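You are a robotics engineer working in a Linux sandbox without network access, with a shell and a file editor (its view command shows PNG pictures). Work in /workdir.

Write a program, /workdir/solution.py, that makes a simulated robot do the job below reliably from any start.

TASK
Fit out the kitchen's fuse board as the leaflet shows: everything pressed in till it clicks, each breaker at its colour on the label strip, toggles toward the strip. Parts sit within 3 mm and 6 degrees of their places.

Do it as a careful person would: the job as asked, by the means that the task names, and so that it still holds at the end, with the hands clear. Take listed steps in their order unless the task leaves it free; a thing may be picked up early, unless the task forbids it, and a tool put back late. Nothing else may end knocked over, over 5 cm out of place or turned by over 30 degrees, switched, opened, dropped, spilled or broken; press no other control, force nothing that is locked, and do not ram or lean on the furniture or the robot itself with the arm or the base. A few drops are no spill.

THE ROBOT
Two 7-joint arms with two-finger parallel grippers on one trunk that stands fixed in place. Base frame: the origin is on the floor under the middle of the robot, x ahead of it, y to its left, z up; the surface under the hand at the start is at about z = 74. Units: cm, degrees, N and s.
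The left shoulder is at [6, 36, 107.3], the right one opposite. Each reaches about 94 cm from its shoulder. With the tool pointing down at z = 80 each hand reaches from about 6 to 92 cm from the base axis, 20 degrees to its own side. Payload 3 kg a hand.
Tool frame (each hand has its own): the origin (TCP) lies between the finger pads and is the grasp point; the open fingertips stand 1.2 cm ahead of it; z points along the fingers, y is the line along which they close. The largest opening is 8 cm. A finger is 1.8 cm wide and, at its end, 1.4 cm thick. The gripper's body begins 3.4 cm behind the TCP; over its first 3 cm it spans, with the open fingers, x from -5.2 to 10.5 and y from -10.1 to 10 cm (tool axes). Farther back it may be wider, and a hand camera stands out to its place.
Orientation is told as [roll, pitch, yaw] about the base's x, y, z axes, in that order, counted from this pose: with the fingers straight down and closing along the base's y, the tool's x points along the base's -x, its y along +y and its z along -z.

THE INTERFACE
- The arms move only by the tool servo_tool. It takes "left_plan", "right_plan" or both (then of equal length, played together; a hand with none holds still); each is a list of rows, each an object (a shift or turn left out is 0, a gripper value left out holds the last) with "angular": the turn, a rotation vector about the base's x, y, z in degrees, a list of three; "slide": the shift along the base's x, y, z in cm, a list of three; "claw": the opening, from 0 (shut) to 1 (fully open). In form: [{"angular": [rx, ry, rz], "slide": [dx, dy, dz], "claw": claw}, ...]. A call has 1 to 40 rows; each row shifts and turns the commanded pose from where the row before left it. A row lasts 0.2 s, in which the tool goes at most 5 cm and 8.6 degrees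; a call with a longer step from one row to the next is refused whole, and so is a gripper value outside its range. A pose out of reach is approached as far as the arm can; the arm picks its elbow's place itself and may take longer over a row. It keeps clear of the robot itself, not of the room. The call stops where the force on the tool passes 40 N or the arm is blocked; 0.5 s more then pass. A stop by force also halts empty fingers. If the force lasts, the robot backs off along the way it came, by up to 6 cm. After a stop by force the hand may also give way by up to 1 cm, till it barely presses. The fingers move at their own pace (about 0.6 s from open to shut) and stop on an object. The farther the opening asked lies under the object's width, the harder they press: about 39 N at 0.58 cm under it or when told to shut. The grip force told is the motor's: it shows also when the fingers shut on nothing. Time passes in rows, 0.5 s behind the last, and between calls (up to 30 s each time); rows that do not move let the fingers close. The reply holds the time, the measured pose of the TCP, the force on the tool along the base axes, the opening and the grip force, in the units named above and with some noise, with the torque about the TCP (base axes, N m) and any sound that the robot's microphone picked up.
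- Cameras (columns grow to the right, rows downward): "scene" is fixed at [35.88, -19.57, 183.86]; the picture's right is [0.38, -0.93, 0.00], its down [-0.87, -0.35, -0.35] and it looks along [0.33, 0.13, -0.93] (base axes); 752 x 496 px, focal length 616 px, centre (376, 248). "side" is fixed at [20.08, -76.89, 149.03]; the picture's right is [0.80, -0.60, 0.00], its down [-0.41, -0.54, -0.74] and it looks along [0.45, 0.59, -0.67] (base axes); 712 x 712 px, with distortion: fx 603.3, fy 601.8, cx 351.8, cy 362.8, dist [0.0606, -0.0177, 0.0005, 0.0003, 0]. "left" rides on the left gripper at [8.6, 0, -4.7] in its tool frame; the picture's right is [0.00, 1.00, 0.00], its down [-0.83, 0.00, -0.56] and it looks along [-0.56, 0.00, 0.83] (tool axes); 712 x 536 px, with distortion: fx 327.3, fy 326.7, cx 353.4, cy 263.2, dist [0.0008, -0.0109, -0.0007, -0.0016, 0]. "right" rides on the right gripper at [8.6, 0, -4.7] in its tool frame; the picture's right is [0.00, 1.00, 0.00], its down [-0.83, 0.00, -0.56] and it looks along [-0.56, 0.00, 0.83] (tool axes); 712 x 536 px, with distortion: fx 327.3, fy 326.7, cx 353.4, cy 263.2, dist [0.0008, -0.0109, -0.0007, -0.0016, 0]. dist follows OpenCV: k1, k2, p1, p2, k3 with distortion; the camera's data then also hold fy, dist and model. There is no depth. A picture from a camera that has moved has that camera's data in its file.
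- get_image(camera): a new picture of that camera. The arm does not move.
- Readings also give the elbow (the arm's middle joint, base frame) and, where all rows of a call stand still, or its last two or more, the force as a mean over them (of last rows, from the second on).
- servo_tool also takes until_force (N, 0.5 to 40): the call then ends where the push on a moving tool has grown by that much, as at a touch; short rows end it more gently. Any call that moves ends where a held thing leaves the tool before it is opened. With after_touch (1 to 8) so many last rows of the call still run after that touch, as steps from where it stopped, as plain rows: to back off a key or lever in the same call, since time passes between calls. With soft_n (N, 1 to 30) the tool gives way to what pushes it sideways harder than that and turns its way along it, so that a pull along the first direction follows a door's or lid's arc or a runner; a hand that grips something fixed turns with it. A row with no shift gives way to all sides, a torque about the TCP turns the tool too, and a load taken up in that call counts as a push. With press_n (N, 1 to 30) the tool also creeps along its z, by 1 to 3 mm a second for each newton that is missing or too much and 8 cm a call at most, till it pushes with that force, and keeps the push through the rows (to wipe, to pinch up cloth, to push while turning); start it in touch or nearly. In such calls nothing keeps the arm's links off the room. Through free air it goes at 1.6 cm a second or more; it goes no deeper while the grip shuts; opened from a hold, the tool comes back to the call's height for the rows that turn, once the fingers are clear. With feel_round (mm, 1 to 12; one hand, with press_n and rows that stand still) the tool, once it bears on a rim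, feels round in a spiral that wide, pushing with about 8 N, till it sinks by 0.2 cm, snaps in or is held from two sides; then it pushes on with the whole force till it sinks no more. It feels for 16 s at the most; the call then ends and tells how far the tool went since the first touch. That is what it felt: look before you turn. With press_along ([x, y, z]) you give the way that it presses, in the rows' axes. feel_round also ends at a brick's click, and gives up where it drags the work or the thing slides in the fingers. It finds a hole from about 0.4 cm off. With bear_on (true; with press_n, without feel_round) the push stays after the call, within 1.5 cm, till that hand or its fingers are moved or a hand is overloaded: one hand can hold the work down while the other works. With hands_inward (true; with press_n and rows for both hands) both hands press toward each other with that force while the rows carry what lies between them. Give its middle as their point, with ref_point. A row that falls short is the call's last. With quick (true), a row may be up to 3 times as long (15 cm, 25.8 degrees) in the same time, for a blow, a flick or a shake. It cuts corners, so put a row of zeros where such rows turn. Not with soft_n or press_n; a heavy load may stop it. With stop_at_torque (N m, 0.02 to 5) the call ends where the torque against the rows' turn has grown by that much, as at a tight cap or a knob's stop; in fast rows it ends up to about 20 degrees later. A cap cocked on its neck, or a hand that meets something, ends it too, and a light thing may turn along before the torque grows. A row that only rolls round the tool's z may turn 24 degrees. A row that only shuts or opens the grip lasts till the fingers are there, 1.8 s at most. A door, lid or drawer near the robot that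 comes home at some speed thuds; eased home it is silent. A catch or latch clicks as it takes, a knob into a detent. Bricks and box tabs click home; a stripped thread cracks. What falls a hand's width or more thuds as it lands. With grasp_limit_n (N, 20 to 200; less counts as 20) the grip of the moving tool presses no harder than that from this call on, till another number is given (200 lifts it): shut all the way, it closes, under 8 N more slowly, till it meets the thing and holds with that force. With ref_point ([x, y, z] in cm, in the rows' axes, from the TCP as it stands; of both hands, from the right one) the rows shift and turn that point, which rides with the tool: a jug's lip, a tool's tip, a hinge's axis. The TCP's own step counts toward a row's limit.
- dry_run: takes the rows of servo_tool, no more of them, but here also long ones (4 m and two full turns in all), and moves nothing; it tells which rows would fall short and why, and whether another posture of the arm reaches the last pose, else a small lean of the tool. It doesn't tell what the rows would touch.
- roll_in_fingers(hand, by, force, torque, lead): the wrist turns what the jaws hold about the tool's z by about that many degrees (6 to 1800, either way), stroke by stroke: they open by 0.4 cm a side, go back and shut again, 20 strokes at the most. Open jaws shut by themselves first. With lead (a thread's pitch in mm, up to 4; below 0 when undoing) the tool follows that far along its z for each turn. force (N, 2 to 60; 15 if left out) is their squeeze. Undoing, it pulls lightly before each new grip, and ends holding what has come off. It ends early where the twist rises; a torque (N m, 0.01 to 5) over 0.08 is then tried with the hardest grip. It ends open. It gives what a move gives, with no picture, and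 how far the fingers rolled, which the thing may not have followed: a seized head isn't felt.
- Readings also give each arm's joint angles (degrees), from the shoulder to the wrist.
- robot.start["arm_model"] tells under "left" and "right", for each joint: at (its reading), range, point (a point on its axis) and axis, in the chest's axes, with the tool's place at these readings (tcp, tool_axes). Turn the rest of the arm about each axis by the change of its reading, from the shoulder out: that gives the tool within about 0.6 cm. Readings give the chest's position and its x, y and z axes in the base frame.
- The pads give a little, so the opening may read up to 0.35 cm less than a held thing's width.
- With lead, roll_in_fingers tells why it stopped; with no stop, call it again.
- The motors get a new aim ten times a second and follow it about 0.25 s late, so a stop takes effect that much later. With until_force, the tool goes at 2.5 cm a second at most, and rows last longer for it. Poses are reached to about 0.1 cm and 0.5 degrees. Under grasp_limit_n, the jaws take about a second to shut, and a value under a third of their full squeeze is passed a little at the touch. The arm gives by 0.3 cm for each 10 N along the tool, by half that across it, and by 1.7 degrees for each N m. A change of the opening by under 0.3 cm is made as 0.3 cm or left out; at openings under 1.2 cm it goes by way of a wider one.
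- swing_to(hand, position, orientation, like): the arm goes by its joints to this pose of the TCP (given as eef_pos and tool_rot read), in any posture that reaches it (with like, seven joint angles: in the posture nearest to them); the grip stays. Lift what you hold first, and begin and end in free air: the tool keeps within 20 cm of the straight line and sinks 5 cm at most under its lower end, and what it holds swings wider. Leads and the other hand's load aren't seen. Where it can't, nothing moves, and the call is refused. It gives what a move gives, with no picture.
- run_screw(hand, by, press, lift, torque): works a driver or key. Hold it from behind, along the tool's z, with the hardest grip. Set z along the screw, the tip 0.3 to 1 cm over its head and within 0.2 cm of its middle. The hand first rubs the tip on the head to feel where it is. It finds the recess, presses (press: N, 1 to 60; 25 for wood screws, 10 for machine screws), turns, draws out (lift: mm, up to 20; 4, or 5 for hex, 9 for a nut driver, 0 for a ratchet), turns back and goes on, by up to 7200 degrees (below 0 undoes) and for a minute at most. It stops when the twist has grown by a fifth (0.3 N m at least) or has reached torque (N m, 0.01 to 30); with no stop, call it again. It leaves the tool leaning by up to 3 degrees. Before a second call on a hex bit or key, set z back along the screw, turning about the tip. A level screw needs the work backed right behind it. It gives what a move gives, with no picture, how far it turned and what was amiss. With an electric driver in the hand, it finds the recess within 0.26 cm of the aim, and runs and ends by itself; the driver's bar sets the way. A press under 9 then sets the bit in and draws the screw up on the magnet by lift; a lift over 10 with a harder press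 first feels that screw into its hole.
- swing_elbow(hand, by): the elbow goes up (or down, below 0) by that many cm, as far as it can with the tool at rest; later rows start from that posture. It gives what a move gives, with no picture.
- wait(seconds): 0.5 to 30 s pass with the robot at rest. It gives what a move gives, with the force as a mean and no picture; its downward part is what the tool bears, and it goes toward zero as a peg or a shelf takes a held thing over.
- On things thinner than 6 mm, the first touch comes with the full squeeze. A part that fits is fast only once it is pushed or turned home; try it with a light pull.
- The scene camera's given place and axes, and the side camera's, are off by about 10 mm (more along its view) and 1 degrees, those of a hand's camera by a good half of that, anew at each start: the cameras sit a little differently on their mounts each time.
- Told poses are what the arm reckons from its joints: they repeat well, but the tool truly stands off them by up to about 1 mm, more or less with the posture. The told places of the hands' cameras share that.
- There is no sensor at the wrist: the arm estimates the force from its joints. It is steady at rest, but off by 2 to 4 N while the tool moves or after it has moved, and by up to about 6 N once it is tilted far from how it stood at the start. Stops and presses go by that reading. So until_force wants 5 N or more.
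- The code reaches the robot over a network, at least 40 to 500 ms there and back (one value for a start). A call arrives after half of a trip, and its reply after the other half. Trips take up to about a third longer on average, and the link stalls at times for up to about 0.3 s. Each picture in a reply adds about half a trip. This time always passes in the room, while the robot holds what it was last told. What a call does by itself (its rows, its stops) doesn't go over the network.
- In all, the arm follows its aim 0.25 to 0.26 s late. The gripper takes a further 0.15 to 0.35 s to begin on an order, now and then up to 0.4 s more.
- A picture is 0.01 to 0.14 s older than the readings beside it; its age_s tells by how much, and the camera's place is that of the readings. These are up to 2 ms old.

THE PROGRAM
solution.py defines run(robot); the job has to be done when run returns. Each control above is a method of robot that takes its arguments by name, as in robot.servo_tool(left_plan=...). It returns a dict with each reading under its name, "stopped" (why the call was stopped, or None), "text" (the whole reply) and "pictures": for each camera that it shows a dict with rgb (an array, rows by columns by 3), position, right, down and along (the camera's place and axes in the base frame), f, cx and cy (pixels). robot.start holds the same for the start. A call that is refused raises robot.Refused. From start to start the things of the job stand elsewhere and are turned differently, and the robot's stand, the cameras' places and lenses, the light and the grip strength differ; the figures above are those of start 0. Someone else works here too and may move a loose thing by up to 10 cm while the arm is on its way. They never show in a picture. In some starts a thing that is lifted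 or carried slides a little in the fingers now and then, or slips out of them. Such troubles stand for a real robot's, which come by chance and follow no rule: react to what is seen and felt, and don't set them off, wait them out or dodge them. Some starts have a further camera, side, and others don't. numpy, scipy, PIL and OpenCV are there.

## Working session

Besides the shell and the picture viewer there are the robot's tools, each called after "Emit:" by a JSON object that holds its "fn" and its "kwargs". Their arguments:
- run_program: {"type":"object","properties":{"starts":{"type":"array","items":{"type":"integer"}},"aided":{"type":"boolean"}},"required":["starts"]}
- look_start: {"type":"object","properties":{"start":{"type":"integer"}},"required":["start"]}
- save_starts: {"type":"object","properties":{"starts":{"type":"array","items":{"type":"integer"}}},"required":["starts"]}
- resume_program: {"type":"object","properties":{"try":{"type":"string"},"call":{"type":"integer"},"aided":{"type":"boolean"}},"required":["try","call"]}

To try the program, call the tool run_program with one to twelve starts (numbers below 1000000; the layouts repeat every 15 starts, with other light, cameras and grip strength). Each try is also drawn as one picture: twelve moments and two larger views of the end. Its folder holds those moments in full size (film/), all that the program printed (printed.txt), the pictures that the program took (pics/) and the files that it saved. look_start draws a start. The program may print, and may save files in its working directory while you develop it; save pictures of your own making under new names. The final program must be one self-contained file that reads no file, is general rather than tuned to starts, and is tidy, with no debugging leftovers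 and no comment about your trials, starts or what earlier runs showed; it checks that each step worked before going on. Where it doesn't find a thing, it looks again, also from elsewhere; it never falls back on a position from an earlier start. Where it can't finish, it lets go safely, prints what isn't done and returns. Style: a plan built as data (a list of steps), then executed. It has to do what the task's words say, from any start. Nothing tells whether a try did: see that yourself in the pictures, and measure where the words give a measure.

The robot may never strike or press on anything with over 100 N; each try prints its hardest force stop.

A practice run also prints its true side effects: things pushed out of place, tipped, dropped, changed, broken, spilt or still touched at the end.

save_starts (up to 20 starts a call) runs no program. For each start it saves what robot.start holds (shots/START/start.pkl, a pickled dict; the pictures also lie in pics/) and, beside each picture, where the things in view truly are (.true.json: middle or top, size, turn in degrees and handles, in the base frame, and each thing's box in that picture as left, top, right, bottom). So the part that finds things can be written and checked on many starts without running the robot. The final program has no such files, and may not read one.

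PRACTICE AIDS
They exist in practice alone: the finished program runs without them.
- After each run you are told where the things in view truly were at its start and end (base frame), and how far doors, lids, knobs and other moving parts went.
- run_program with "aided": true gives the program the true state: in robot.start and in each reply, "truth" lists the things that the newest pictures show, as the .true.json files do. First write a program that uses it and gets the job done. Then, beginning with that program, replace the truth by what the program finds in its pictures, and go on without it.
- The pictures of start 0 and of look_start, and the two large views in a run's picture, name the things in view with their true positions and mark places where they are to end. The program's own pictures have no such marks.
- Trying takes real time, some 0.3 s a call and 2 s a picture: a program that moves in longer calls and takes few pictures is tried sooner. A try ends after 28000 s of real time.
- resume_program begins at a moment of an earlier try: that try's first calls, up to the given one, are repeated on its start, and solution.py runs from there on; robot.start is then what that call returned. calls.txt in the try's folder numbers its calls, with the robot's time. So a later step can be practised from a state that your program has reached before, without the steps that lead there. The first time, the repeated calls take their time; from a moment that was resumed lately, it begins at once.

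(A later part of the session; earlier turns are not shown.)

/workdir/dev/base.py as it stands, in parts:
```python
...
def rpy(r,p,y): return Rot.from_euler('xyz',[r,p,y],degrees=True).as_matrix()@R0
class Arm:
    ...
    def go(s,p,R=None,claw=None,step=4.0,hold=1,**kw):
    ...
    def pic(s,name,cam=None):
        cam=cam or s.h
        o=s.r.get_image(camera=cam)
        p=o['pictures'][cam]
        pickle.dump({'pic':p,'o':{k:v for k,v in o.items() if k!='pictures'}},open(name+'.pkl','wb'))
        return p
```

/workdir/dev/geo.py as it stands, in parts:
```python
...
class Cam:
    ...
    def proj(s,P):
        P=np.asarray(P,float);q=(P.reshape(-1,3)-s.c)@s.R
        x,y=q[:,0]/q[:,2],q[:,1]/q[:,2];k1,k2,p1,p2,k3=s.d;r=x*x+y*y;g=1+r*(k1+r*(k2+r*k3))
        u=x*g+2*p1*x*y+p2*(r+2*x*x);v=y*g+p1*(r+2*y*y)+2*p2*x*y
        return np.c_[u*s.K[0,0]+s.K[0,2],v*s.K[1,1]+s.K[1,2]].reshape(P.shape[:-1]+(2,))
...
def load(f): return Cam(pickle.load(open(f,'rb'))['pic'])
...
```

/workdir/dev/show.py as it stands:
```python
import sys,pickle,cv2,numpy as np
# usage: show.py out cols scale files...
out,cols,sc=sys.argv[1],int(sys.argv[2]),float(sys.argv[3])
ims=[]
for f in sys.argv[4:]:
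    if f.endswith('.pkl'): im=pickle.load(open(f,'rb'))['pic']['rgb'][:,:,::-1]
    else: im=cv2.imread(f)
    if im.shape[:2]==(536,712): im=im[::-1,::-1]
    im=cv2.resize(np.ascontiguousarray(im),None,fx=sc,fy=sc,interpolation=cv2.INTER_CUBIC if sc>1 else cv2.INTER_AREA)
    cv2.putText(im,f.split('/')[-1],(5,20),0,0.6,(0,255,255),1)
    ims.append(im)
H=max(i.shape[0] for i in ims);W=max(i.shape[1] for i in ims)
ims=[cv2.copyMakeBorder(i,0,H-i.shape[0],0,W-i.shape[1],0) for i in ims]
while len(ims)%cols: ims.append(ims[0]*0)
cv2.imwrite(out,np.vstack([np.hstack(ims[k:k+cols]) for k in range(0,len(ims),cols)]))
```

View /workdir/v/a.png

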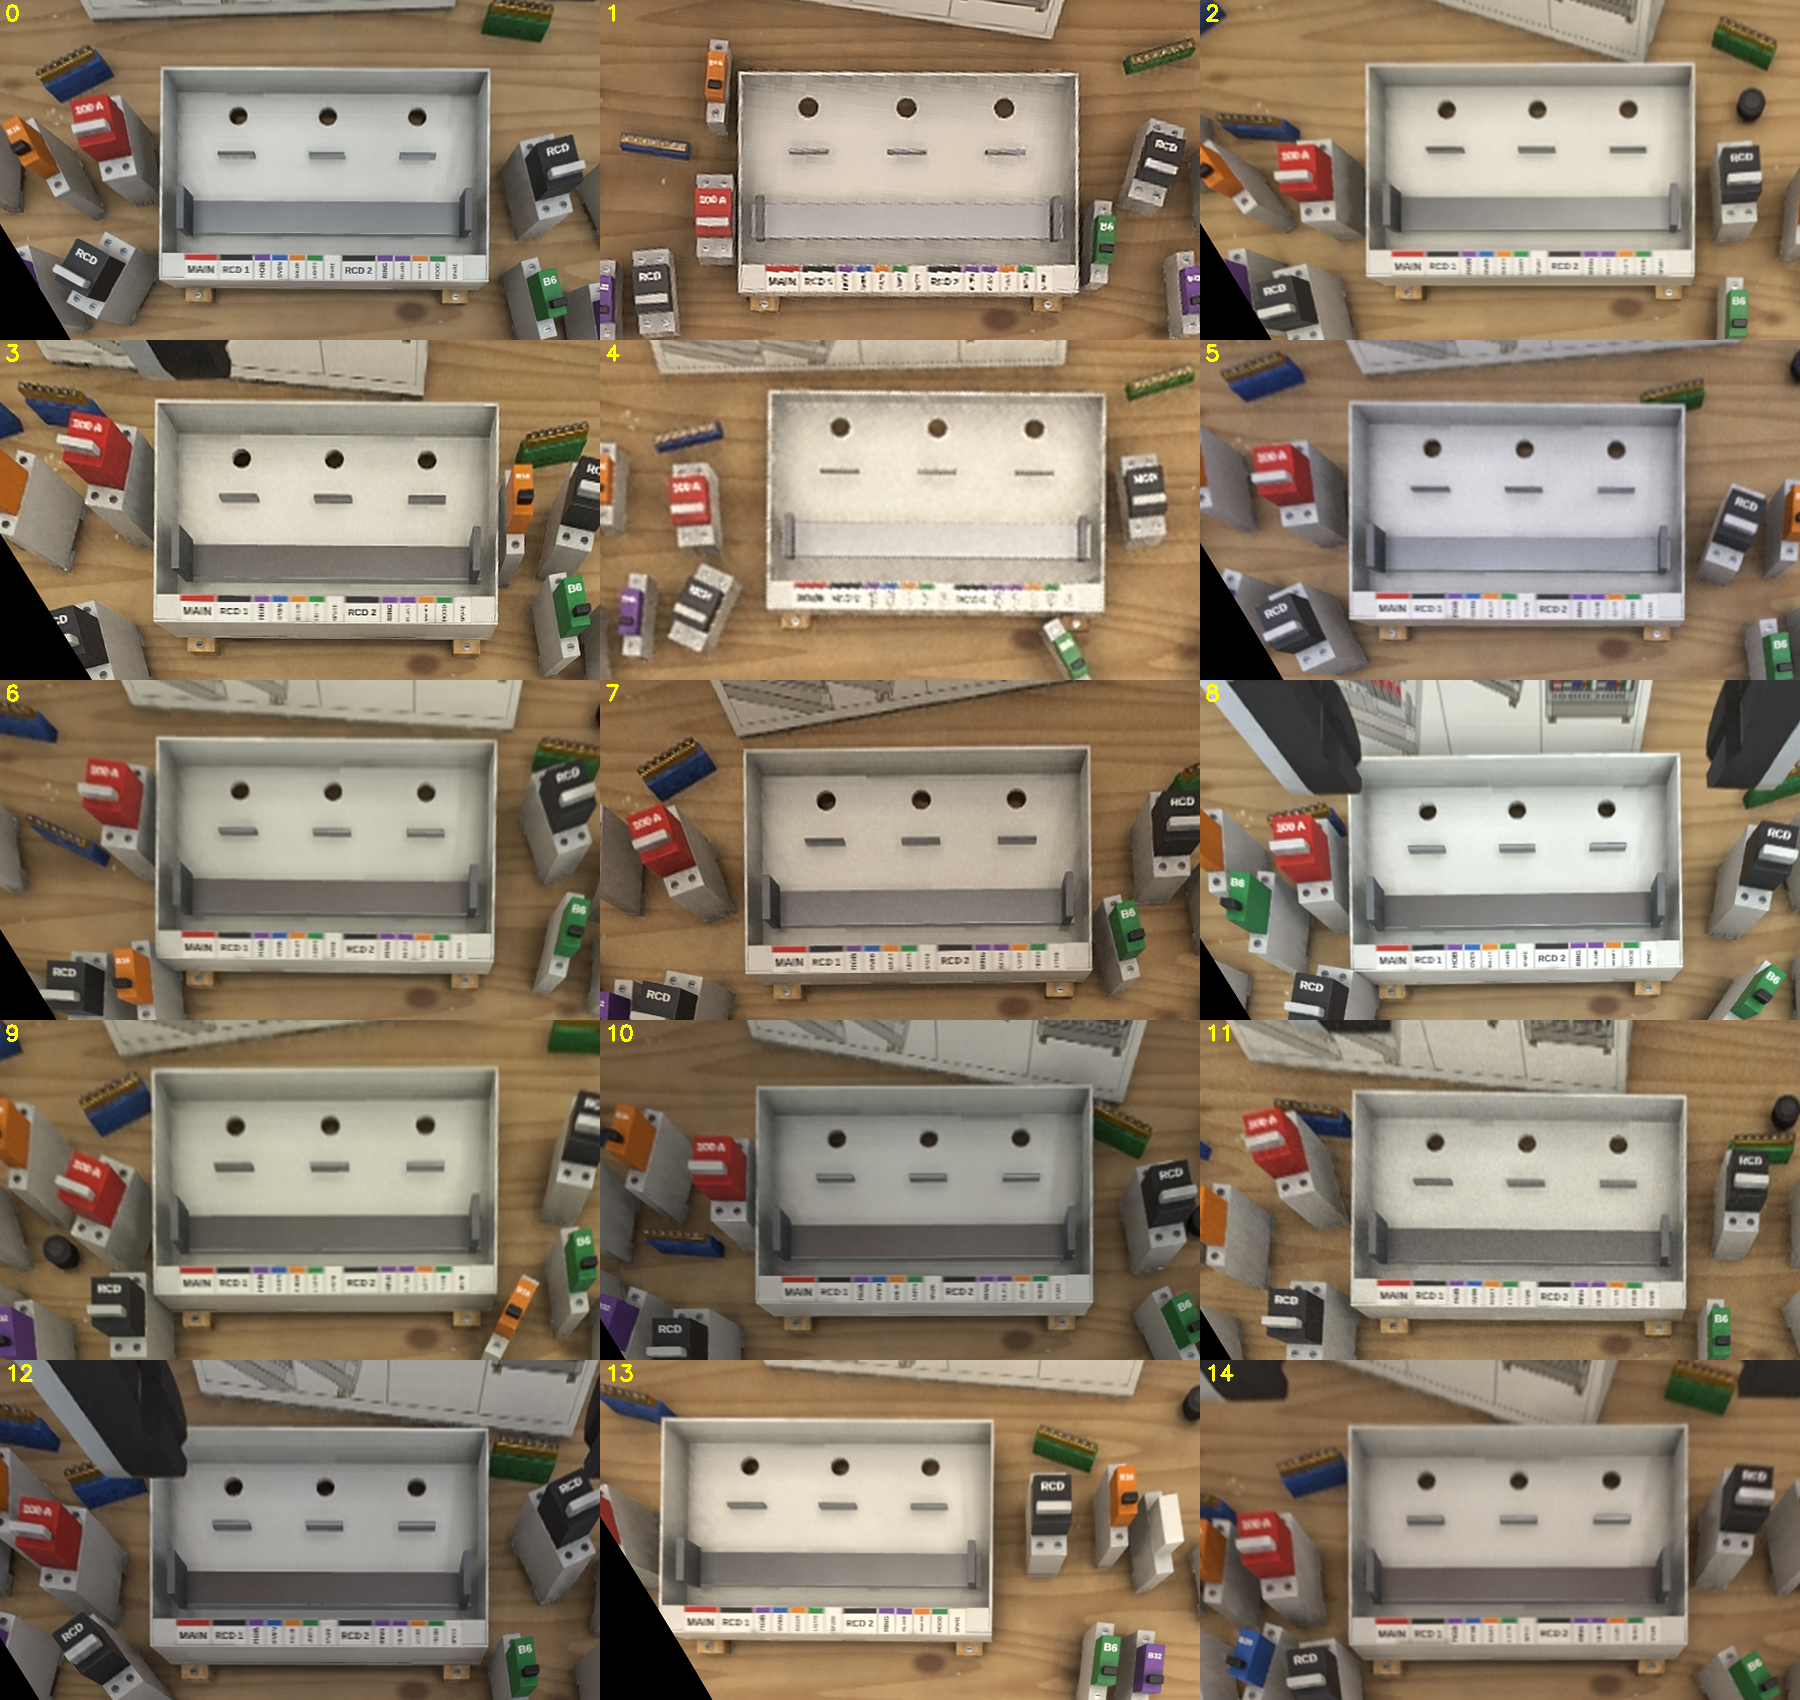

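```bash
cd /workdir; cat dev/base.py > solution.py; cat >> solution.py <<'EOF'
def run(robot):
    L=Arm(robot,'left');A=Arm(robot,'right')
    A.go([55,-50,100])
    A.go([72,-17,94],rpy(0,0,0));A.pic('c0')
    A.go([74,-17,92],rpy(0,0,45));A.pic('c1')
    A.go([74,-17,92],rpy(0,0,90));A.pic('c2')
    A.go([71.5,-17,84],rpy(0,0,90));A.pic('c3')
    A.go([72,-17,94],rpy(0,25,0));A.pic('c4')
    A.go([74,-17,92],rpy(0,0,-45));A.pic('c5')
    A.go([74,-17,92],rpy(0,0,-90));A.pic('c6')
    A.go([71.5,-17,84],rpy(0,0,-90));A.pic('c7')
    A.go([71.5,-17,100],rpy(0,0,0))
    A.go([55,-12,100],rpy(0,0,0))
    L.go([55,14,107],rpy(0,-56,-90));L.pic('g0');A.pic('f0')
    A.go([55,-12,100],rpy(0,0,90));L.pic('g1')
    A.go([55,-12,100],rpy(0,0,90),claw=0.5,hold=5);L.pic('g2');A.pic('f1')
    A.go([55,-12,100],rpy(0,0,90),claw=0.0,hold=5);A.pic('f2')
    A.go([55,-12,100],rpy(0,0,0),claw=1);
    A.go([55,-12,100],rpy(0,0,-90));L.pic('g3')
    def fetch(x,y,z,yaw,op,name):
        A.go([x,y,92],rpy(0,0,yaw),claw=op);A.pic(name+'0')
        A.go([x,y,z+3]);A.pic(name+'1')
        A.go([x,y,z],step=1,until_force=8);A.pic(name+'2')
        A.go(A.p,claw=0,hold=5);A.pic(name+'3')
        p=A.p.copy()
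        A.go([x,y,92]);A.pic(name+'4')
        A.go([55,-12,102],rpy(0,0,90));
        L.go([55,0,102]);L.pic(name+'5');A.pic(name+'8')
        L.go([55,4,102])
        A.go([55,-12,106],rpy(0,0,0));L.pic(name+'6')
        A.go([55,-12,106],rpy(60,0,0));L.pic(name+'7')
        A.go([55,-12,106],rpy(0,0,0))
        A.go([x,y,92],rpy(0,0,yaw))
        A.go(p+[0,0,1]);A.go(p,step=.5,until_force=8);A.go(A.p,claw=op,hold=4);A.go([x,y,92])
    fetch(64.6,-53.3,80.3,92,0.85,'m')
    fetch(72,-64.5,75.4,0,0.6,'r')
EOF
```

```text
(no output)
```

Emit:
{"fn": "run_program", "kwargs": {"starts": [1]}}

```text
start 1: the program ran to its end; ended at 139 s after 82 calls; force stops 1, the hardest at 40 N; side effects: none; picture: runs/004_start1/film.png
truly, at the start (base frame, cm): cable grommet middle [81.8, 25.2, 74.8], turned -105.0 degrees; cable grommet middle [72.0, -64.5, 74.8], turned -126.0 degrees; cable grommet middle [89.7, -56.6, 74.8], turned -74.0 degrees; green earth bar middle [88.7, -43.0, 75.2], turned -73.0 degrees; blue neutral bar middle [79.3, 8.6, 75.2], turned -98.0 degrees; blue neutral bar middle [84.1, 18.2, 75.2], turned -62.0 degrees; red main switch middle [71.5, 2.3, 77.6], turned -90.0 degrees; black trip switch middle [64.0, 8.3, 77.6], turned -85.0 degrees; purple breaker middle [63.9, -44.8, 77.6], turned -85.0 degrees; blue breaker middle [63.9, 18.3, 77.6], turned -67.0 degrees; orange breaker middle [74.6, -47.4, 77.6], turned -85.0 degrees; green breaker middle [74.4, 18.1, 77.6], turned -116.0 degrees; white blank middle [70.2, 31.9, 77.3], turned -80.0 degrees; black trip switch middle [76.9, -41.7, 77.6], turned -107.0 degrees; purple breaker middle [63.0, 13.0, 77.6], turned -90.0 degrees; purple breaker middle [64.6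, -53.3, 77.6], turned -88.0 degrees
truly, at the end (base frame, cm): cable grommet middle [81.8, 25.2, 74.8], turned -105.0 degrees; cable grommet middle [72.0, -64.5, 74.8], turned -126.0 degrees; cable grommet middle [89.7, -56.6, 74.8], turned -74.0 degrees; green earth bar middle [88.7, -43.0, 75.2], turned -73.0 degrees; blue neutral bar middle [79.3, 8.6, 75.2], turned -98.0 degrees; blue neutral bar middle [84.1, 18.2, 75.2], turned -62.0 degrees; red main switch middle [71.5, 2.3, 77.6], turned -90.0 degrees; black trip switch middle [64.0, 8.3, 77.6], turned -85.0 degrees; purple breaker middle [63.8, -42.8, 77.6], turned -101.0 degrees; blue breaker middle [63.9, 18.3, 77.6], turned -67.0 degrees; orange breaker middle [74.6, -47.4, 77.6], turned -85.0 degrees; green breaker middle [74.4, 18.1, 77.6], turned -116.0 degrees; white blank middle [70.2, 31.9, 77.3], turned -80.0 degrees; black trip switch middle [76.9, -41.7, 77.6], turned -107.0 degrees; purple breaker middle [63.0, 13.0, 77.6], turned -90.0 degrees; purple breaker middle [64.4, -50.0, 74.9], turned 97.0 degrees
2, 1.0, 0.5] op 0.0 None [] t 83.5
go right [ 64.6 -53.3  81.3] -> [67.91, -68.56, 75.25] [-0.3, 0.4, -65.4] F [1.2, 0.4, -0.2] op 0.87 stopped in row 4 (right hand): the force on the tool passed its limit at 40 N (the readings are from after the stop); the commanded pose is now the measured one [] t 85.0
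go right [ 64.6 -53.3  80.3] -> [64.64, -53.35, 80.12] [-0.4, 0.4, -65.3] F [-0.2, -0.8, -2.6] op 0.0 None [] t 92.6
go right [ 64.6 -53.3  80.3] -> [64.64, -53.36, 80.11] [-0.4, 0.4, -65.4] F [-0.3, -1.0, -2.4] op 6.78 None [] t 95.0
go right [ 64.6 -53.3  92. ] -> [64.56, -53.34, 91.9] [-0.4, 0.4, -65.4] F [-0.5, 0.0, -2.8] op 6.78 None [] t 96.5
go right [ 72.  -64.5  92. ] -> [72.03, -64.55, 91.8] [-0.3, 0.2, 0.3] F [0.0, -1.7, -1.7] op 4.77 None [] t 99.3
go right [ 72.  -64.5  78.4] -> [71.99, -64.53, 78.26] [-0.2, 0.0, 0.2] F [-0.2, -2.1, -1.1] op 4.77 None [] t 101.6
go right [ 72.  -64.5  75.4] -> [72.01, -64.51, 75.24] [-0.2, 0.0, 0.2] F [-0.6, 0.1, -2.1] op 4.77 None [] t 104.2
go right [ 72.  -64.5  75.4] -> [72.01, -64.5, 75.24] [-0.2, 0.0, 0.2] F [-0.6, 0.2, -2.0] op 2.85 None [] t 107.1
go right [ 72.  -64.5  92. ] -> [71.95, -64.48, 91.83] [-0.3, 0.0, 0.2] F [0.1, -1.2, -1.3] op 2.85 None [] t 109.5
go right [ 55. -12. 102.] -> [55.07, -11.99, 101.92] [-0.2, 0.1, 90.0] F [-1.0, 1.0, -0.7] op 2.85 None [] t 113.8
go left [ 55.   0. 102.] -> [55.05, 0.16, 102.01] [0.4, -56.1, -90.4] F [0.1, 3.2, -0.1] op 8.01 None [] t 115.8
go left [ 55.   4. 102.] -> [54.99, 4.11, 101.98] [0.5, -56.2, -90.4] F [2.6, 2.4, -1.0] op 8.01 None [] t 117.8
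go right [ 55. -12. 106.] -> [55.09, -12.0, 105.91] [-0.2, -0.3, 0.4] F [-0.7, -0.1, -2.8] op 2.85 None [] t 121.3
go right [ 55. -12. 106.] -> [55.1, -11.96, 105.9] [60.1, -0.1, 0.0] F [2.3, -1.8, 1.4] op 2.85 None [] t 124.3
go right [ 55. -12. 106.] -> [55.12, -11.99, 105.93] [-0.1, -0.1, 0.0] F [-0.4, 0.2, -0.9] op 2.85 None [] t 127.3
go right [ 72.  -64.5  92. ] -> [71.96, -64.49, 91.9] [0.0, -0.1, 0.0] F [1.0, -0.2, -1.3] op 2.85 None [] t 131.4
go right [ 72.  -64.5  76.4] -> [72.0, -64.5, 76.31] [0.0, -0.1, 0.0] F [-0.6, -0.2, -1.5] op 2.85 None [] t 133.2
go right [ 72.  -64.5  75.4] -> [71.99, -64.54, 75.33] [0.0, -0.1, 0.0] F [-1.3, -0.7, -1.9] op 2.85 None [] t 134.6
go right [ 72.  -64.5  75.4] -> [71.99, -64.53, 75.33] [0.0, -0.1, 0.0] F [-1.1, -0.8, -1.9] op 4.86 None [] t 136.6
go right [ 72.  -64.5  92. ] -> [72.04, -64.53, 91.95] [0.0, -0.1, 0.0] F [-1.2, -1.3, -0.9] op 4.86 None [] t 138.6
```

```bash
cd /workdir; R=runs/004_start1; cut -c1-260 $R/printed.txt | head -36; python3 dev/show.py v/a.png 2 1 $R/g0.pkl $R/g1.pkl $R/g2.pkl $R/g3.pkl
```

```text
go right [ 55. -50. 100.] -> [55.01, -49.91, 100.06] [0.0, 0.0, 0.0] F [-0.8, -1.4, -2.4] op 8.01 None [] t 2.3
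go right [ 72. -17.  94.] -> [72.01, -17.0, 94.04] [0.0, 0.0, 0.0] F [0.6, -0.6, -2.5] op 8.01 None [] t 5.6
go right [ 74. -17.  92.] -> [74.01, -17.02, 92.08] [0.0, 0.3, 45.3] F [0.5, -1.4, -0.6] op 8.01 None [] t 8.2
go right [ 74. -17.  92.] -> [73.98, -16.99, 92.1] [0.0, -0.1, 90.0] F [1.0, -0.5, -2.6] op 8.01 None [] t 10.8
go right [ 71.5 -17.   84. ] -> [71.46, -17.02, 84.07] [0.0, 0.0, 89.9] F [0.2, 0.2, -2.0] op 8.01 None [] t 12.8
go right [ 72. -17.  94.] -> [71.95, -16.98, 93.98] [0.1, 24.9, 0.1] F [-1.2, -2.8, -3.4] op 8.01 None [] t 16.6
go right [ 74. -17.  92.] -> [74.0, -17.05, 91.97] [0.0, 0.2, -45.0] F [-0.7, -0.6, -1.4] op 8.01 None [] t 19.5
go right [ 74. -17.  92.] -> [74.0, -17.05, 91.98] [-0.1, -0.1, -90.2] F [0.0, -0.4, -0.7] op 8.01 None [] t 22.1
go right [ 71.5 -17.   84. ] -> [71.49, -16.96, 83.95] [-0.1, -0.1, -90.0] F [0.2, -0.4, -1.2] op 8.01 None [] t 24.1
go right [ 71.5 -17.  100. ] -> [71.47, -17.02, 99.93] [-0.1, -0.2, 0.1] F [0.4, -1.1, -2.8] op 8.01 None [] t 27.9
go right [ 55. -12. 100.] -> [54.95, -11.94, 99.9] [0.0, 0.0, 0.0] F [-0.3, -0.4, -1.9] op 8.01 None [] t 29.9
go left [ 55.  14. 107.] -> [54.97, 14.09, 107.04] [0.6, -56.2, -90.6] F [1.6, 2.6, -1.2] op 8.01 None [] t 33.4
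go right [ 55. -12. 100.] -> [55.01, -11.95, 99.86] [0.2, 0.1, 90.2] F [0.8, -0.8, -1.1] op 8.01 None [] t 37.7
go right [ 55. -12. 100.] -> [55.01, -11.96, 99.87] [0.1, 0.1, 90.1] F [0.8, -0.9, -0.9] op 3.99 None [] t 40.4
go right [ 55. -12. 100.] -> [55.01, -11.96, 99.87] [0.1, 0.1, 90.1] F [0.9, -0.9, -0.9] op 0.0 None [] t 43.6
go right [ 55. -12. 100.] -> [55.04, -12.03, 99.94] [0.1, 0.0, 0.0] F [-0.7, -0.5, -3.3] op 7.95 None [] t 47.4
go right [ 55. -12. 100.] -> [55.03, -12.01, 99.94] [0.1, -0.2, -90.2] F [0.2, -0.2, -0.6] op 7.95 None [] t 50.8
go right [ 64.6 -53.3  92. ] -> [58.69, -27.99, 96.82] [-0.1, 0.2, -158.0] F [0.3, -0.5, -2.3] op 6.75 None [] t 56.8
go right [ 64.6 -53.3  83.3] -> [58.65, -28.13, 88.15] [-0.2, 0.2, -157.5] F [-0.7, 0.2, -1.6] op 6.75 None [] t 59.0
go right [ 64.6 -53.3  80.3] -> [58.61, -28.21, 85.19] [-0.2, 0.1, -157.0] F [-0.3, -0.9, -1.0] op 6.75 None [] t 61.7
go right [ 64.6 -53.3  80.3] -> [58.61, -28.21, 85.19] [-0.2, 0.1, -157.0] F [-0.3, -0.9, -0.9] op 0.0 None [] t 65.1
go right [ 64.6 -53.3  92. ] -> [58.67, -27.99, 96.87] [-0.2, 0.1, -157.5] F [-0.4, -0.4, -1.2] op 0.0 None [] t 67.3
go right [ 55. -12. 102.] -> [58.38, -27.19, 97.1] [-0.2, 0.2, -157.1] F [-1.4, -1.4, -2.6] op 0.0 None [] t 68.8
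go left [ 55.   0. 102.] -> [55.02, 0.02, 101.93] [0.4, -56.1, -90.4] F [1.2, 3.4, -0.6] op 8.01 None [] t 70.6
go left [ 55.   4. 102.] -> [54.97, 4.06, 101.99] [0.5, -56.2, -90.3] F [1.6, 2.5, -2.0] op 8.01 None [] t 72.8
go right [ 55. -12. 106.] -> [58.42, -27.2, 97.1] [-0.3, 0.1, -157.1] F [-0.8, -1.4, -2.4] op 0.0 None [] t 73.8
go right [ 55. -12. 106.] -> [58.42, -27.21, 97.14] [-58.1, 19.7, -168.2] F [3.4, -1.7, 0.9] op 0.0 None [] t 76.9
go right [ 55. -12. 106.] -> [58.35, -27.2, 97.08] [0.0, 0.1, -157.4] F [-0.4, 0.4, -0.5] op 0.0 None [] t 80.0
go right [ 64.6 -53.3  92. ] -> [67.93, -68.55, 83.07] [-0.2, 0.1, -65.2] F [-1.2, 1.0, 0.5] op 0.0 None [] t 83.5
go right [ 64.6 -53.3  81.3] -> [67.91, -68.56, 75.25] [-0.3, 0.4, -65.4] F [1.2, 0.4, -0.2] op 0.87 stopped in row 4 (right hand): the force on the tool passed its limit at 40 N (the readings are from after the stop); the commanded pose is now the measured on
go right [ 64.6 -53.3  80.3] -> [64.64, -53.35, 80.12] [-0.4, 0.4, -65.3] F [-0.2, -0.8, -2.6] op 0.0 None [] t 92.6
go right [ 64.6 -53.3  80.3] -> [64.64, -53.36, 80.11] [-0.4, 0.4, -65.4] F [-0.3, -1.0, -2.4] op 6.78 None [] t 95.0
go right [ 64.6 -53.3  92. ] -> [64.56, -53.34, 91.9] [-0.4, 0.4, -65.4] F [-0.5, 0.0, -2.8] op 6.78 None [] t 96.5
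go right [ 72.  -64.5  92. ] -> [72.03, -64.55, 91.8] [-0.3, 0.2, 0.3] F [0.0, -1.7, -1.7] op 4.77 None [] t 99.3
go right [ 72.  -64.5  78.4] -> [71.99, -64.53, 78.26] [-0.2, 0.0, 0.2] F [-0.2, -2.1, -1.1] op 4.77 None [] t 101.6
go right [ 72.  -64.5  75.4] -> [72.01, -64.51, 75.24] [-0.2, 0.0, 0.2] F [-0.6, 0.1, -2.1] op 4.77 None [] t 104.2
```

View /workdir/v/a.png

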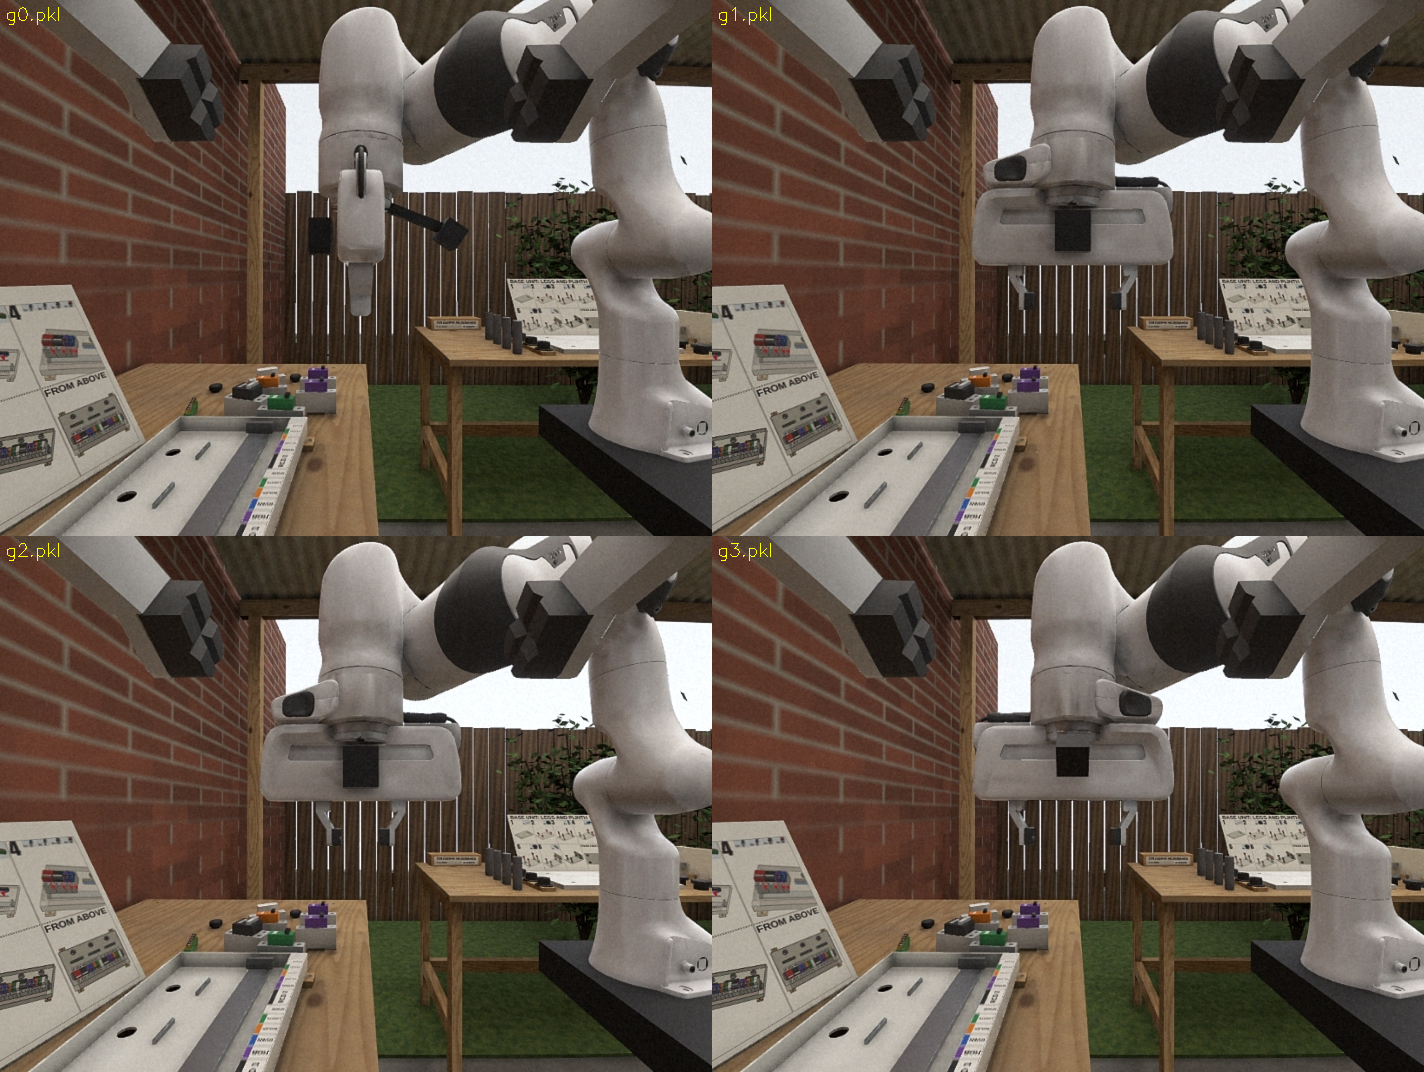

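```bash
cd /workdir; R=runs/004_start1; cat > dev/crop.py <<'EOF'
import sys,pickle,cv2,numpy as np
# usage: crop.py out cols size file:x:y:half ...   (x,y in the upright (turned) picture for hand cameras)
out,cols,S=sys.argv[1],int(sys.argv[2]),int(sys.argv[3])
ims=[]
for a in sys.argv[4:]:
    f,x,y,h=a.split(':');x,y,h=int(x),int(y),int(h)
    im=pickle.load(open(f,'rb'))['pic']['rgb'][:,:,::-1] if f.endswith('.pkl') else cv2.imread(f)
    if im.shape[:2]==(536,712): im=im[::-1,::-1]
    im=cv2.copyMakeBorder(np.ascontiguousarray(im),h,h,h,h,0)[y:y+2*h,x:x+2*h]
    im=(255*(im/255.)**0.7).astype(np.uint8)
    im=cv2.resize(im,(S,S),interpolation=cv2.INTER_CUBIC)
    cv2.putText(im,a.split('/')[-1],(5,15),0,0.45,(0,255,255),1);ims.append(im)
while len(ims)%cols: ims.append(ims[0]*0)
cv2.imwrite(out,np.vstack([np.hstack(ims[k:k+cols]) for k in range(0,len(ims),cols)]))
EOF
python3 dev/crop.py v/a.png 3 400 $R/r1.pkl:356:200:100 $R/r2.pkl:356:140:130 $R/r4.pkl:356:140:100 $R/r5.pkl:356:215:60 $R/r6.pkl:356:170:60 $R/r7.pkl:356:170:60
```

```text
(no output)
```

View /workdir/v/a.png

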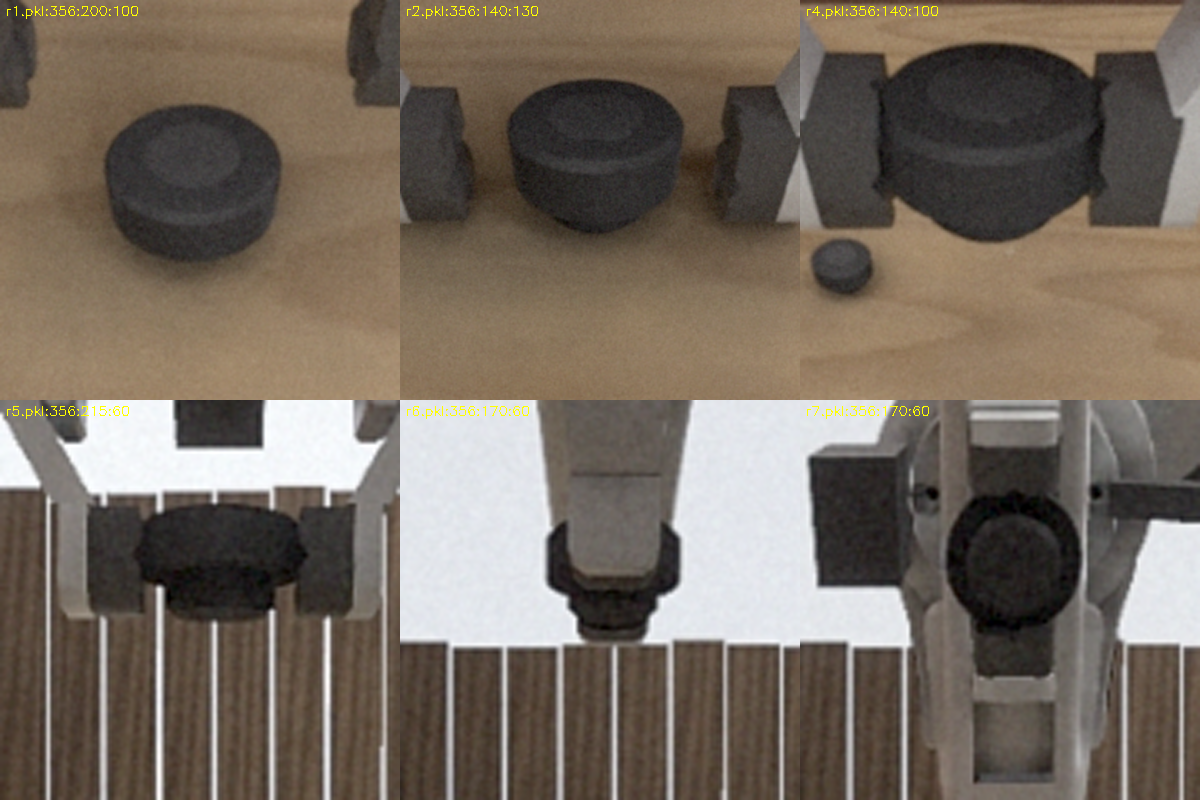

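```bash
cd /workdir/dev; cat > edgefit.py <<'EOF'
from geo import *
from scipy.optimize import least_squares
import copy
MOUNT_T=np.array([8.6,0,-4.7])
def prep(c):
    im=c.rgb.astype(np.float32)/255
    c.img=cv2.GaussianBlur(im,(0,0),0.7);return c
def corrected(c,d):
    k=copy.copy(c);k.c=c.c+c.R@d[:3];k.R=c.R@Rot.from_rotvec(d[3:6],degrees=True).as_matrix()
    if len(d)>6: k.K=c.K.copy();k.K[0,0]*=1+d[6];k.K[1,1]*=1+d[6]
    return k
def seg(a,b,n):
    a,b=np.array(a,float),np.array(b,float);t=(np.arange(n)+.5)/n
    return a+(b-a)*t[:,None],np.tile((b-a)/np.linalg.norm(b-a),(n,1))
def circ(c,r,n):
    a=np.arange(n)*2*np.pi/n
    return np.array(c)+r*np.c_[np.cos(a),np.sin(a),0*a],np.c_[-np.sin(a),np.cos(a),0*a]
def hidden(P,c,boxes,eps=0.03):
    h=np.zeros(len(P),bool)
    for (R,t,lo,hi) in boxes:
        o=(c-t)@R;d=(P-c)@R;d[np.abs(d)<1e-9]=1e-9
        a=(np.array(lo)+eps-o)/d;b=(np.array(hi)-eps-o)/d
        t0=np.minimum(a,b).max(1);t1=np.maximum(a,b).min(1)
        h|=(t0<t1)&(t0<1)&(t1>0)
    return h
def search(cam,q,n,L):
    s=np.arange(-L-1,L+1.01,0.5);t=np.c_[-n[:,1],n[:,0]]
    pr=0
    for w in (-1,0,1):
        uv=(q[:,None]+s[None,:,None]*n[:,None]+w*t[:,None]).astype(np.float32)
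        pr=pr+cv2.remap(cam.img,uv[...,0],uv[...,1],cv2.INTER_CUBIC)/3
    g=np.linalg.norm(pr[:,2:]-pr[:,:-2],axis=2);s=s[1:-1]
    pk=(g[:,1:-1]>=g[:,2:])&(g[:,1:-1]>g[:,:-2])
    sc=np.where(pk,g[:,1:-1]*np.exp(-.5*(s[1:-1]/L)**2),0);i=sc.argmax(1)+1;r=np.arange(len(q))
    a,b,c=g[r,i-1],g[r,i],g[r,i+1]
    off=s[i]+0.5*0.5*(a-c)/np.minimum(a-2*b+c,-1e-9)
    return off,np.where(sc.max(1)>0,b,0)
def finger_mask(c):
    m=np.zeros(c.rgb.shape[:2],np.uint8)
    cv2.fillPoly(m,[np.array([[711,535],[711,490],[575,370],[475,370],[475,480],[560,535]]),np.array([[0,535],[0,490],[145,370],[240,370],[240,480],[160,535]])],1)
    return m
EOF
cat > fitboard.py <<'EOF'
from edgefit import *
cams=[prep(load('../runs/003_start1/'+n+'.pkl')) for n in 'b0 b1 b2 b3 b4 b5 l1 l2 l3 l4 l5'.split()]+[prep(load('../runs/004_start1/c%d.pkl'%i)) for i in range(8)]
for c in cams: c.mask=finger_mask(c)
P0=dict(x=75.15,y=-16.9,yaw=0,c0=0,c1=0,c2=0,c3=0,c4=0,c5=0,df=0,
 U=11,V=17,H=78.05,wall=.25,F=75.55,hu=8.2,hv=10,hr=1.0,su=-8.42,su2=-9.0,sz=78.1,pitch=1.8,gap=.08,sv=0,ru=-3.6,rw=1.75,rz=76.35,bu=3.5,bl=2,bz=76.1,bw=.2,ev=14.5,et=.6,ez=78,ew=2.3,Uf=-11)
K=list(P0)
W=[2,2,1,1,1,1,1,2,1,1,1,1,1]
def model(p):
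    E={}
    U,V,H=p['U'],p['V'],p['H']
    E['back']=seg([U,-V,H],[U,V,H],40);E['front']=seg([p['Uf'],-V,H],[p['Uf'],V,H],40)
    E['left']=seg([-U,V,H],[U,V,H],30);E['right']=seg([-U,-V,H],[U,-V,H],30)
    for k in(-1,0,1):
        E['hole%d'%k]=circ([p['hu'],k*p['hv'],p['F']],p['hr'],24)
        for s in (-1,1):
            E['ribe%d%d'%(k,s)]=seg([p['bu']-.1,k*p['hv']+s*p['bl'],p['bz']-.1],[p['bu']+.1,k*p['hv']+s*p['bl'],p['bz']-.1],2)
        E['ribb%d'%k]=seg([p['bu']+p['bw'],k*p['hv']-1.7,p['bz']],[p['bu']+p['bw'],k*p['hv']+1.7,p['bz']],8)
        E['ribf%d'%k]=seg([p['bu']-p['bw'],k*p['hv']-1.7,p['F']],[p['bu']-p['bw'],k*p['hv']+1.7,p['F']],8)
    v=8*p['pitch']+p['sv']
    for i,w in enumerate(W):
        a,b=v-p['gap'],v-w*p['pitch']+p['gap'];v-=w*p['pitch']
        if i in(6,12): continue
        E['pf%d'%i]=seg([p['su2'],a-.2,p['sz']],[p['su2'],b+.2,p['sz']],3*w)
        E['pb%d'%i]=seg([p['su'],a-.2,p['sz']],[p['su'],b+.2,p['sz']],3*w)
        if i in(0,7): E['pl%d'%i]=seg([p['su2']+.15,a,p['sz']],[p['su']-.15,a,p['sz']],3)
        if i in(5,11): E['pr%d'%i]=seg([p['su2']+.15,b,p['sz']],[p['su']-.15,b,p['sz']],3)
    E['railb']=seg([p['ru']+p['rw'],-14,p['rz']],[p['ru']+p['rw'],14,p['rz']],40)
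    E['railf']=seg([p['ru']-p['rw'],-14,p['rz']],[p['ru']-p['rw'],14,p['rz']],40)
    for s in(-1,1):
        E['eo%d'%s]=seg([p['ru']-2,s*(p['ev']+p['et']),p['ez']],[p['ru']+2,s*(p['ev']+p['et']),p['ez']],8)
        E['ei%d'%s]=seg([p['ru']-2,s*(p['ev']),p['ez']],[p['ru']+2,s*(p['ev']),p['ez']],8)
        E['eb%d'%s]=seg([p['ru']+p['ew'],s*(p['ev']),p['F']+.3],[p['ru']+p['ew'],s*(p['ev']),p['ez']-.2],6)
        E['ef%d'%s]=seg([p['ru']-p['ew'],s*(p['ev']),p['F']+.3],[p['ru']-p['ew'],s*(p['ev']),p['ez']-.2],6)
    R=Rot.from_euler('z',p['yaw'],degrees=True).as_matrix();t=np.array([p['x'],p['y'],0])
    names=np.concatenate([[k]*len(e[0]) for k,e in E.items()])
    B=[(R,t,[-11,-17,75],[p['su'],17,78]),(R,t,[-11,16.75,75],[11,17,78]),(R,t,[-11,-17,75],[11,-16.75,78]),(R,t,[10.75,-17,75],[11,17,78])]
    B+=[(R,t,[p['ru']-p['ew'],s-.3,75],[p['ru']+p['ew'],s+.3,77.9]) for s in(-14.8,14.8)]
    return np.vstack([e[0] for e in E.values()])@R.T+t,np.vstack([e[1] for e in E.values()])@R.T,names,B
cd=lambda p:np.array([p['c%d'%i] for i in range(6)]+[p['df']])
p=dict(P0)
base=['x','y','yaw']+['c%d'%i for i in range(6)]
for it,L in enumerate([12,9,6,5,4,3,2.5,2,2,2]):
    P,T,names,B=model(p);obs=[]
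    for c in cams:
        k=corrected(c,cd(p));q=k.proj(P);t=k.proj(P+.01*T)-q;t/=np.linalg.norm(t,axis=1)[:,None];n=np.c_[-t[:,1],t[:,0]]
        ok=((P-k.c)@k.R[:,2]>3)&(q[:,0]>8)&(q[:,0]<703)&(q[:,1]>8)&(q[:,1]<527)&~hidden(P,k.c,B,.1)
        ok[ok]&=c.mask[q[ok,1].astype(int),q[ok,0].astype(int)]==0
        if it<4: ok&=np.array([s[:4] in('hole','back','left','righ') or s=='railb' for s in names])
        i=np.where(ok)[0];off,g=search(c,q[i],n[i],L);m=g>0.03
        obs.append((c,i[m],q[i[m]]+off[m,None]*n[i[m]],n[i[m]]))
    free=base if it<4 else [k for k in K if k not in('wall','Uf','bw')]
    def res(x,split=False):
        pp=dict(p);pp.update(zip(free,x));pp['Uf']=-pp['U'];P=model(pp)[0]
        r=[((corrected(c,cd(pp)).proj(P[i])-q)*n).sum(1) for c,i,q,n in obs]
        return r if split else np.concatenate(r)
    s=least_squares(res,[p[k] for k in free],loss='cauchy',f_scale=max(.4,L/5),diff_step=None,max_nfev=15,x_scale='jac')
    p.update(zip(free,s.x));p['Uf']=-p['U'];print(it,len(s.fun),np.median(np.abs(s.fun)))
print({k:round(float(v),3) for k,v in p.items()})
r=res(s.x,True);print([round(float(np.median(np.abs(x))),2) for x in r])
ims=[]
for j in (0,13,14,18):
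    c,i,q,n=obs[j];im=cv2.resize(c.rgb[:,:,::-1],None,fx=1,fy=1).copy()
    for a,e in zip(corrected(c,cd(p)).proj(model(p)[0][i]),r[j]): im[int(round(a[1])),int(round(a[0]))]=(0,255,0) if abs(e)<.6 else (0,0,255)
    ims.append(im[::-1,::-1])
cv2.imwrite('../v/a.png',np.vstack([np.hstack(ims[:2]),np.hstack(ims[2:])]))
EOF
time python3 fitboard.py
```

```text
0 2740 0.46722593814363833
1 2755 0.4119252080694804
2 2742 0.39016545712314354
3 2730 0.38814351835513095
4 6333 0.6310074031352944
5 6256 0.6119548566639454
6 6156 0.5928630195558069
7 5959 0.5633499175309978
8 5959 0.5633499175309978
9 5959 0.5633499175309978
{'x': 74.968, 'y': -17.061, 'yaw': -0.053, 'c0': -0.141, 'c1': -0.074, 'c2': -0.149, 'c3': 0.22, 'c4': -0.177, 'c5': 0.238, 'df': 0.0, 'U': 11.0, 'V': 17.0, 'H': 78.05, 'wall': 0.25, 'F': 75.55, 'hu': 8.2, 'hv': 10.0, 'hr': 1.0, 'su': -8.42, 'su2': -9.0, 'sz': 78.1, 'pitch': 1.8, 'gap': 0.08, 'sv': 0.0, 'ru': -3.6, 'rw': 1.75, 'rz': 76.35, 'bu': 3.5, 'bl': 2.0, 'bz': 76.1, 'bw': 0.2, 'ev': 14.5, 'et': 0.6, 'ez': 78.0, 'ew': 2.3, 'Uf': -11.0}
[0.92, 0.57, 0.54, 0.58, 1.22, 1.07, 0.5, 0.32, 0.46, 0.43, 0.4, 0.73, 0.56, 0.45, 0.88, 0.57, 0.44, 0.43, 0.76]
real	0m3.792s
user	0m4.637s
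sys	0m0.479s
```

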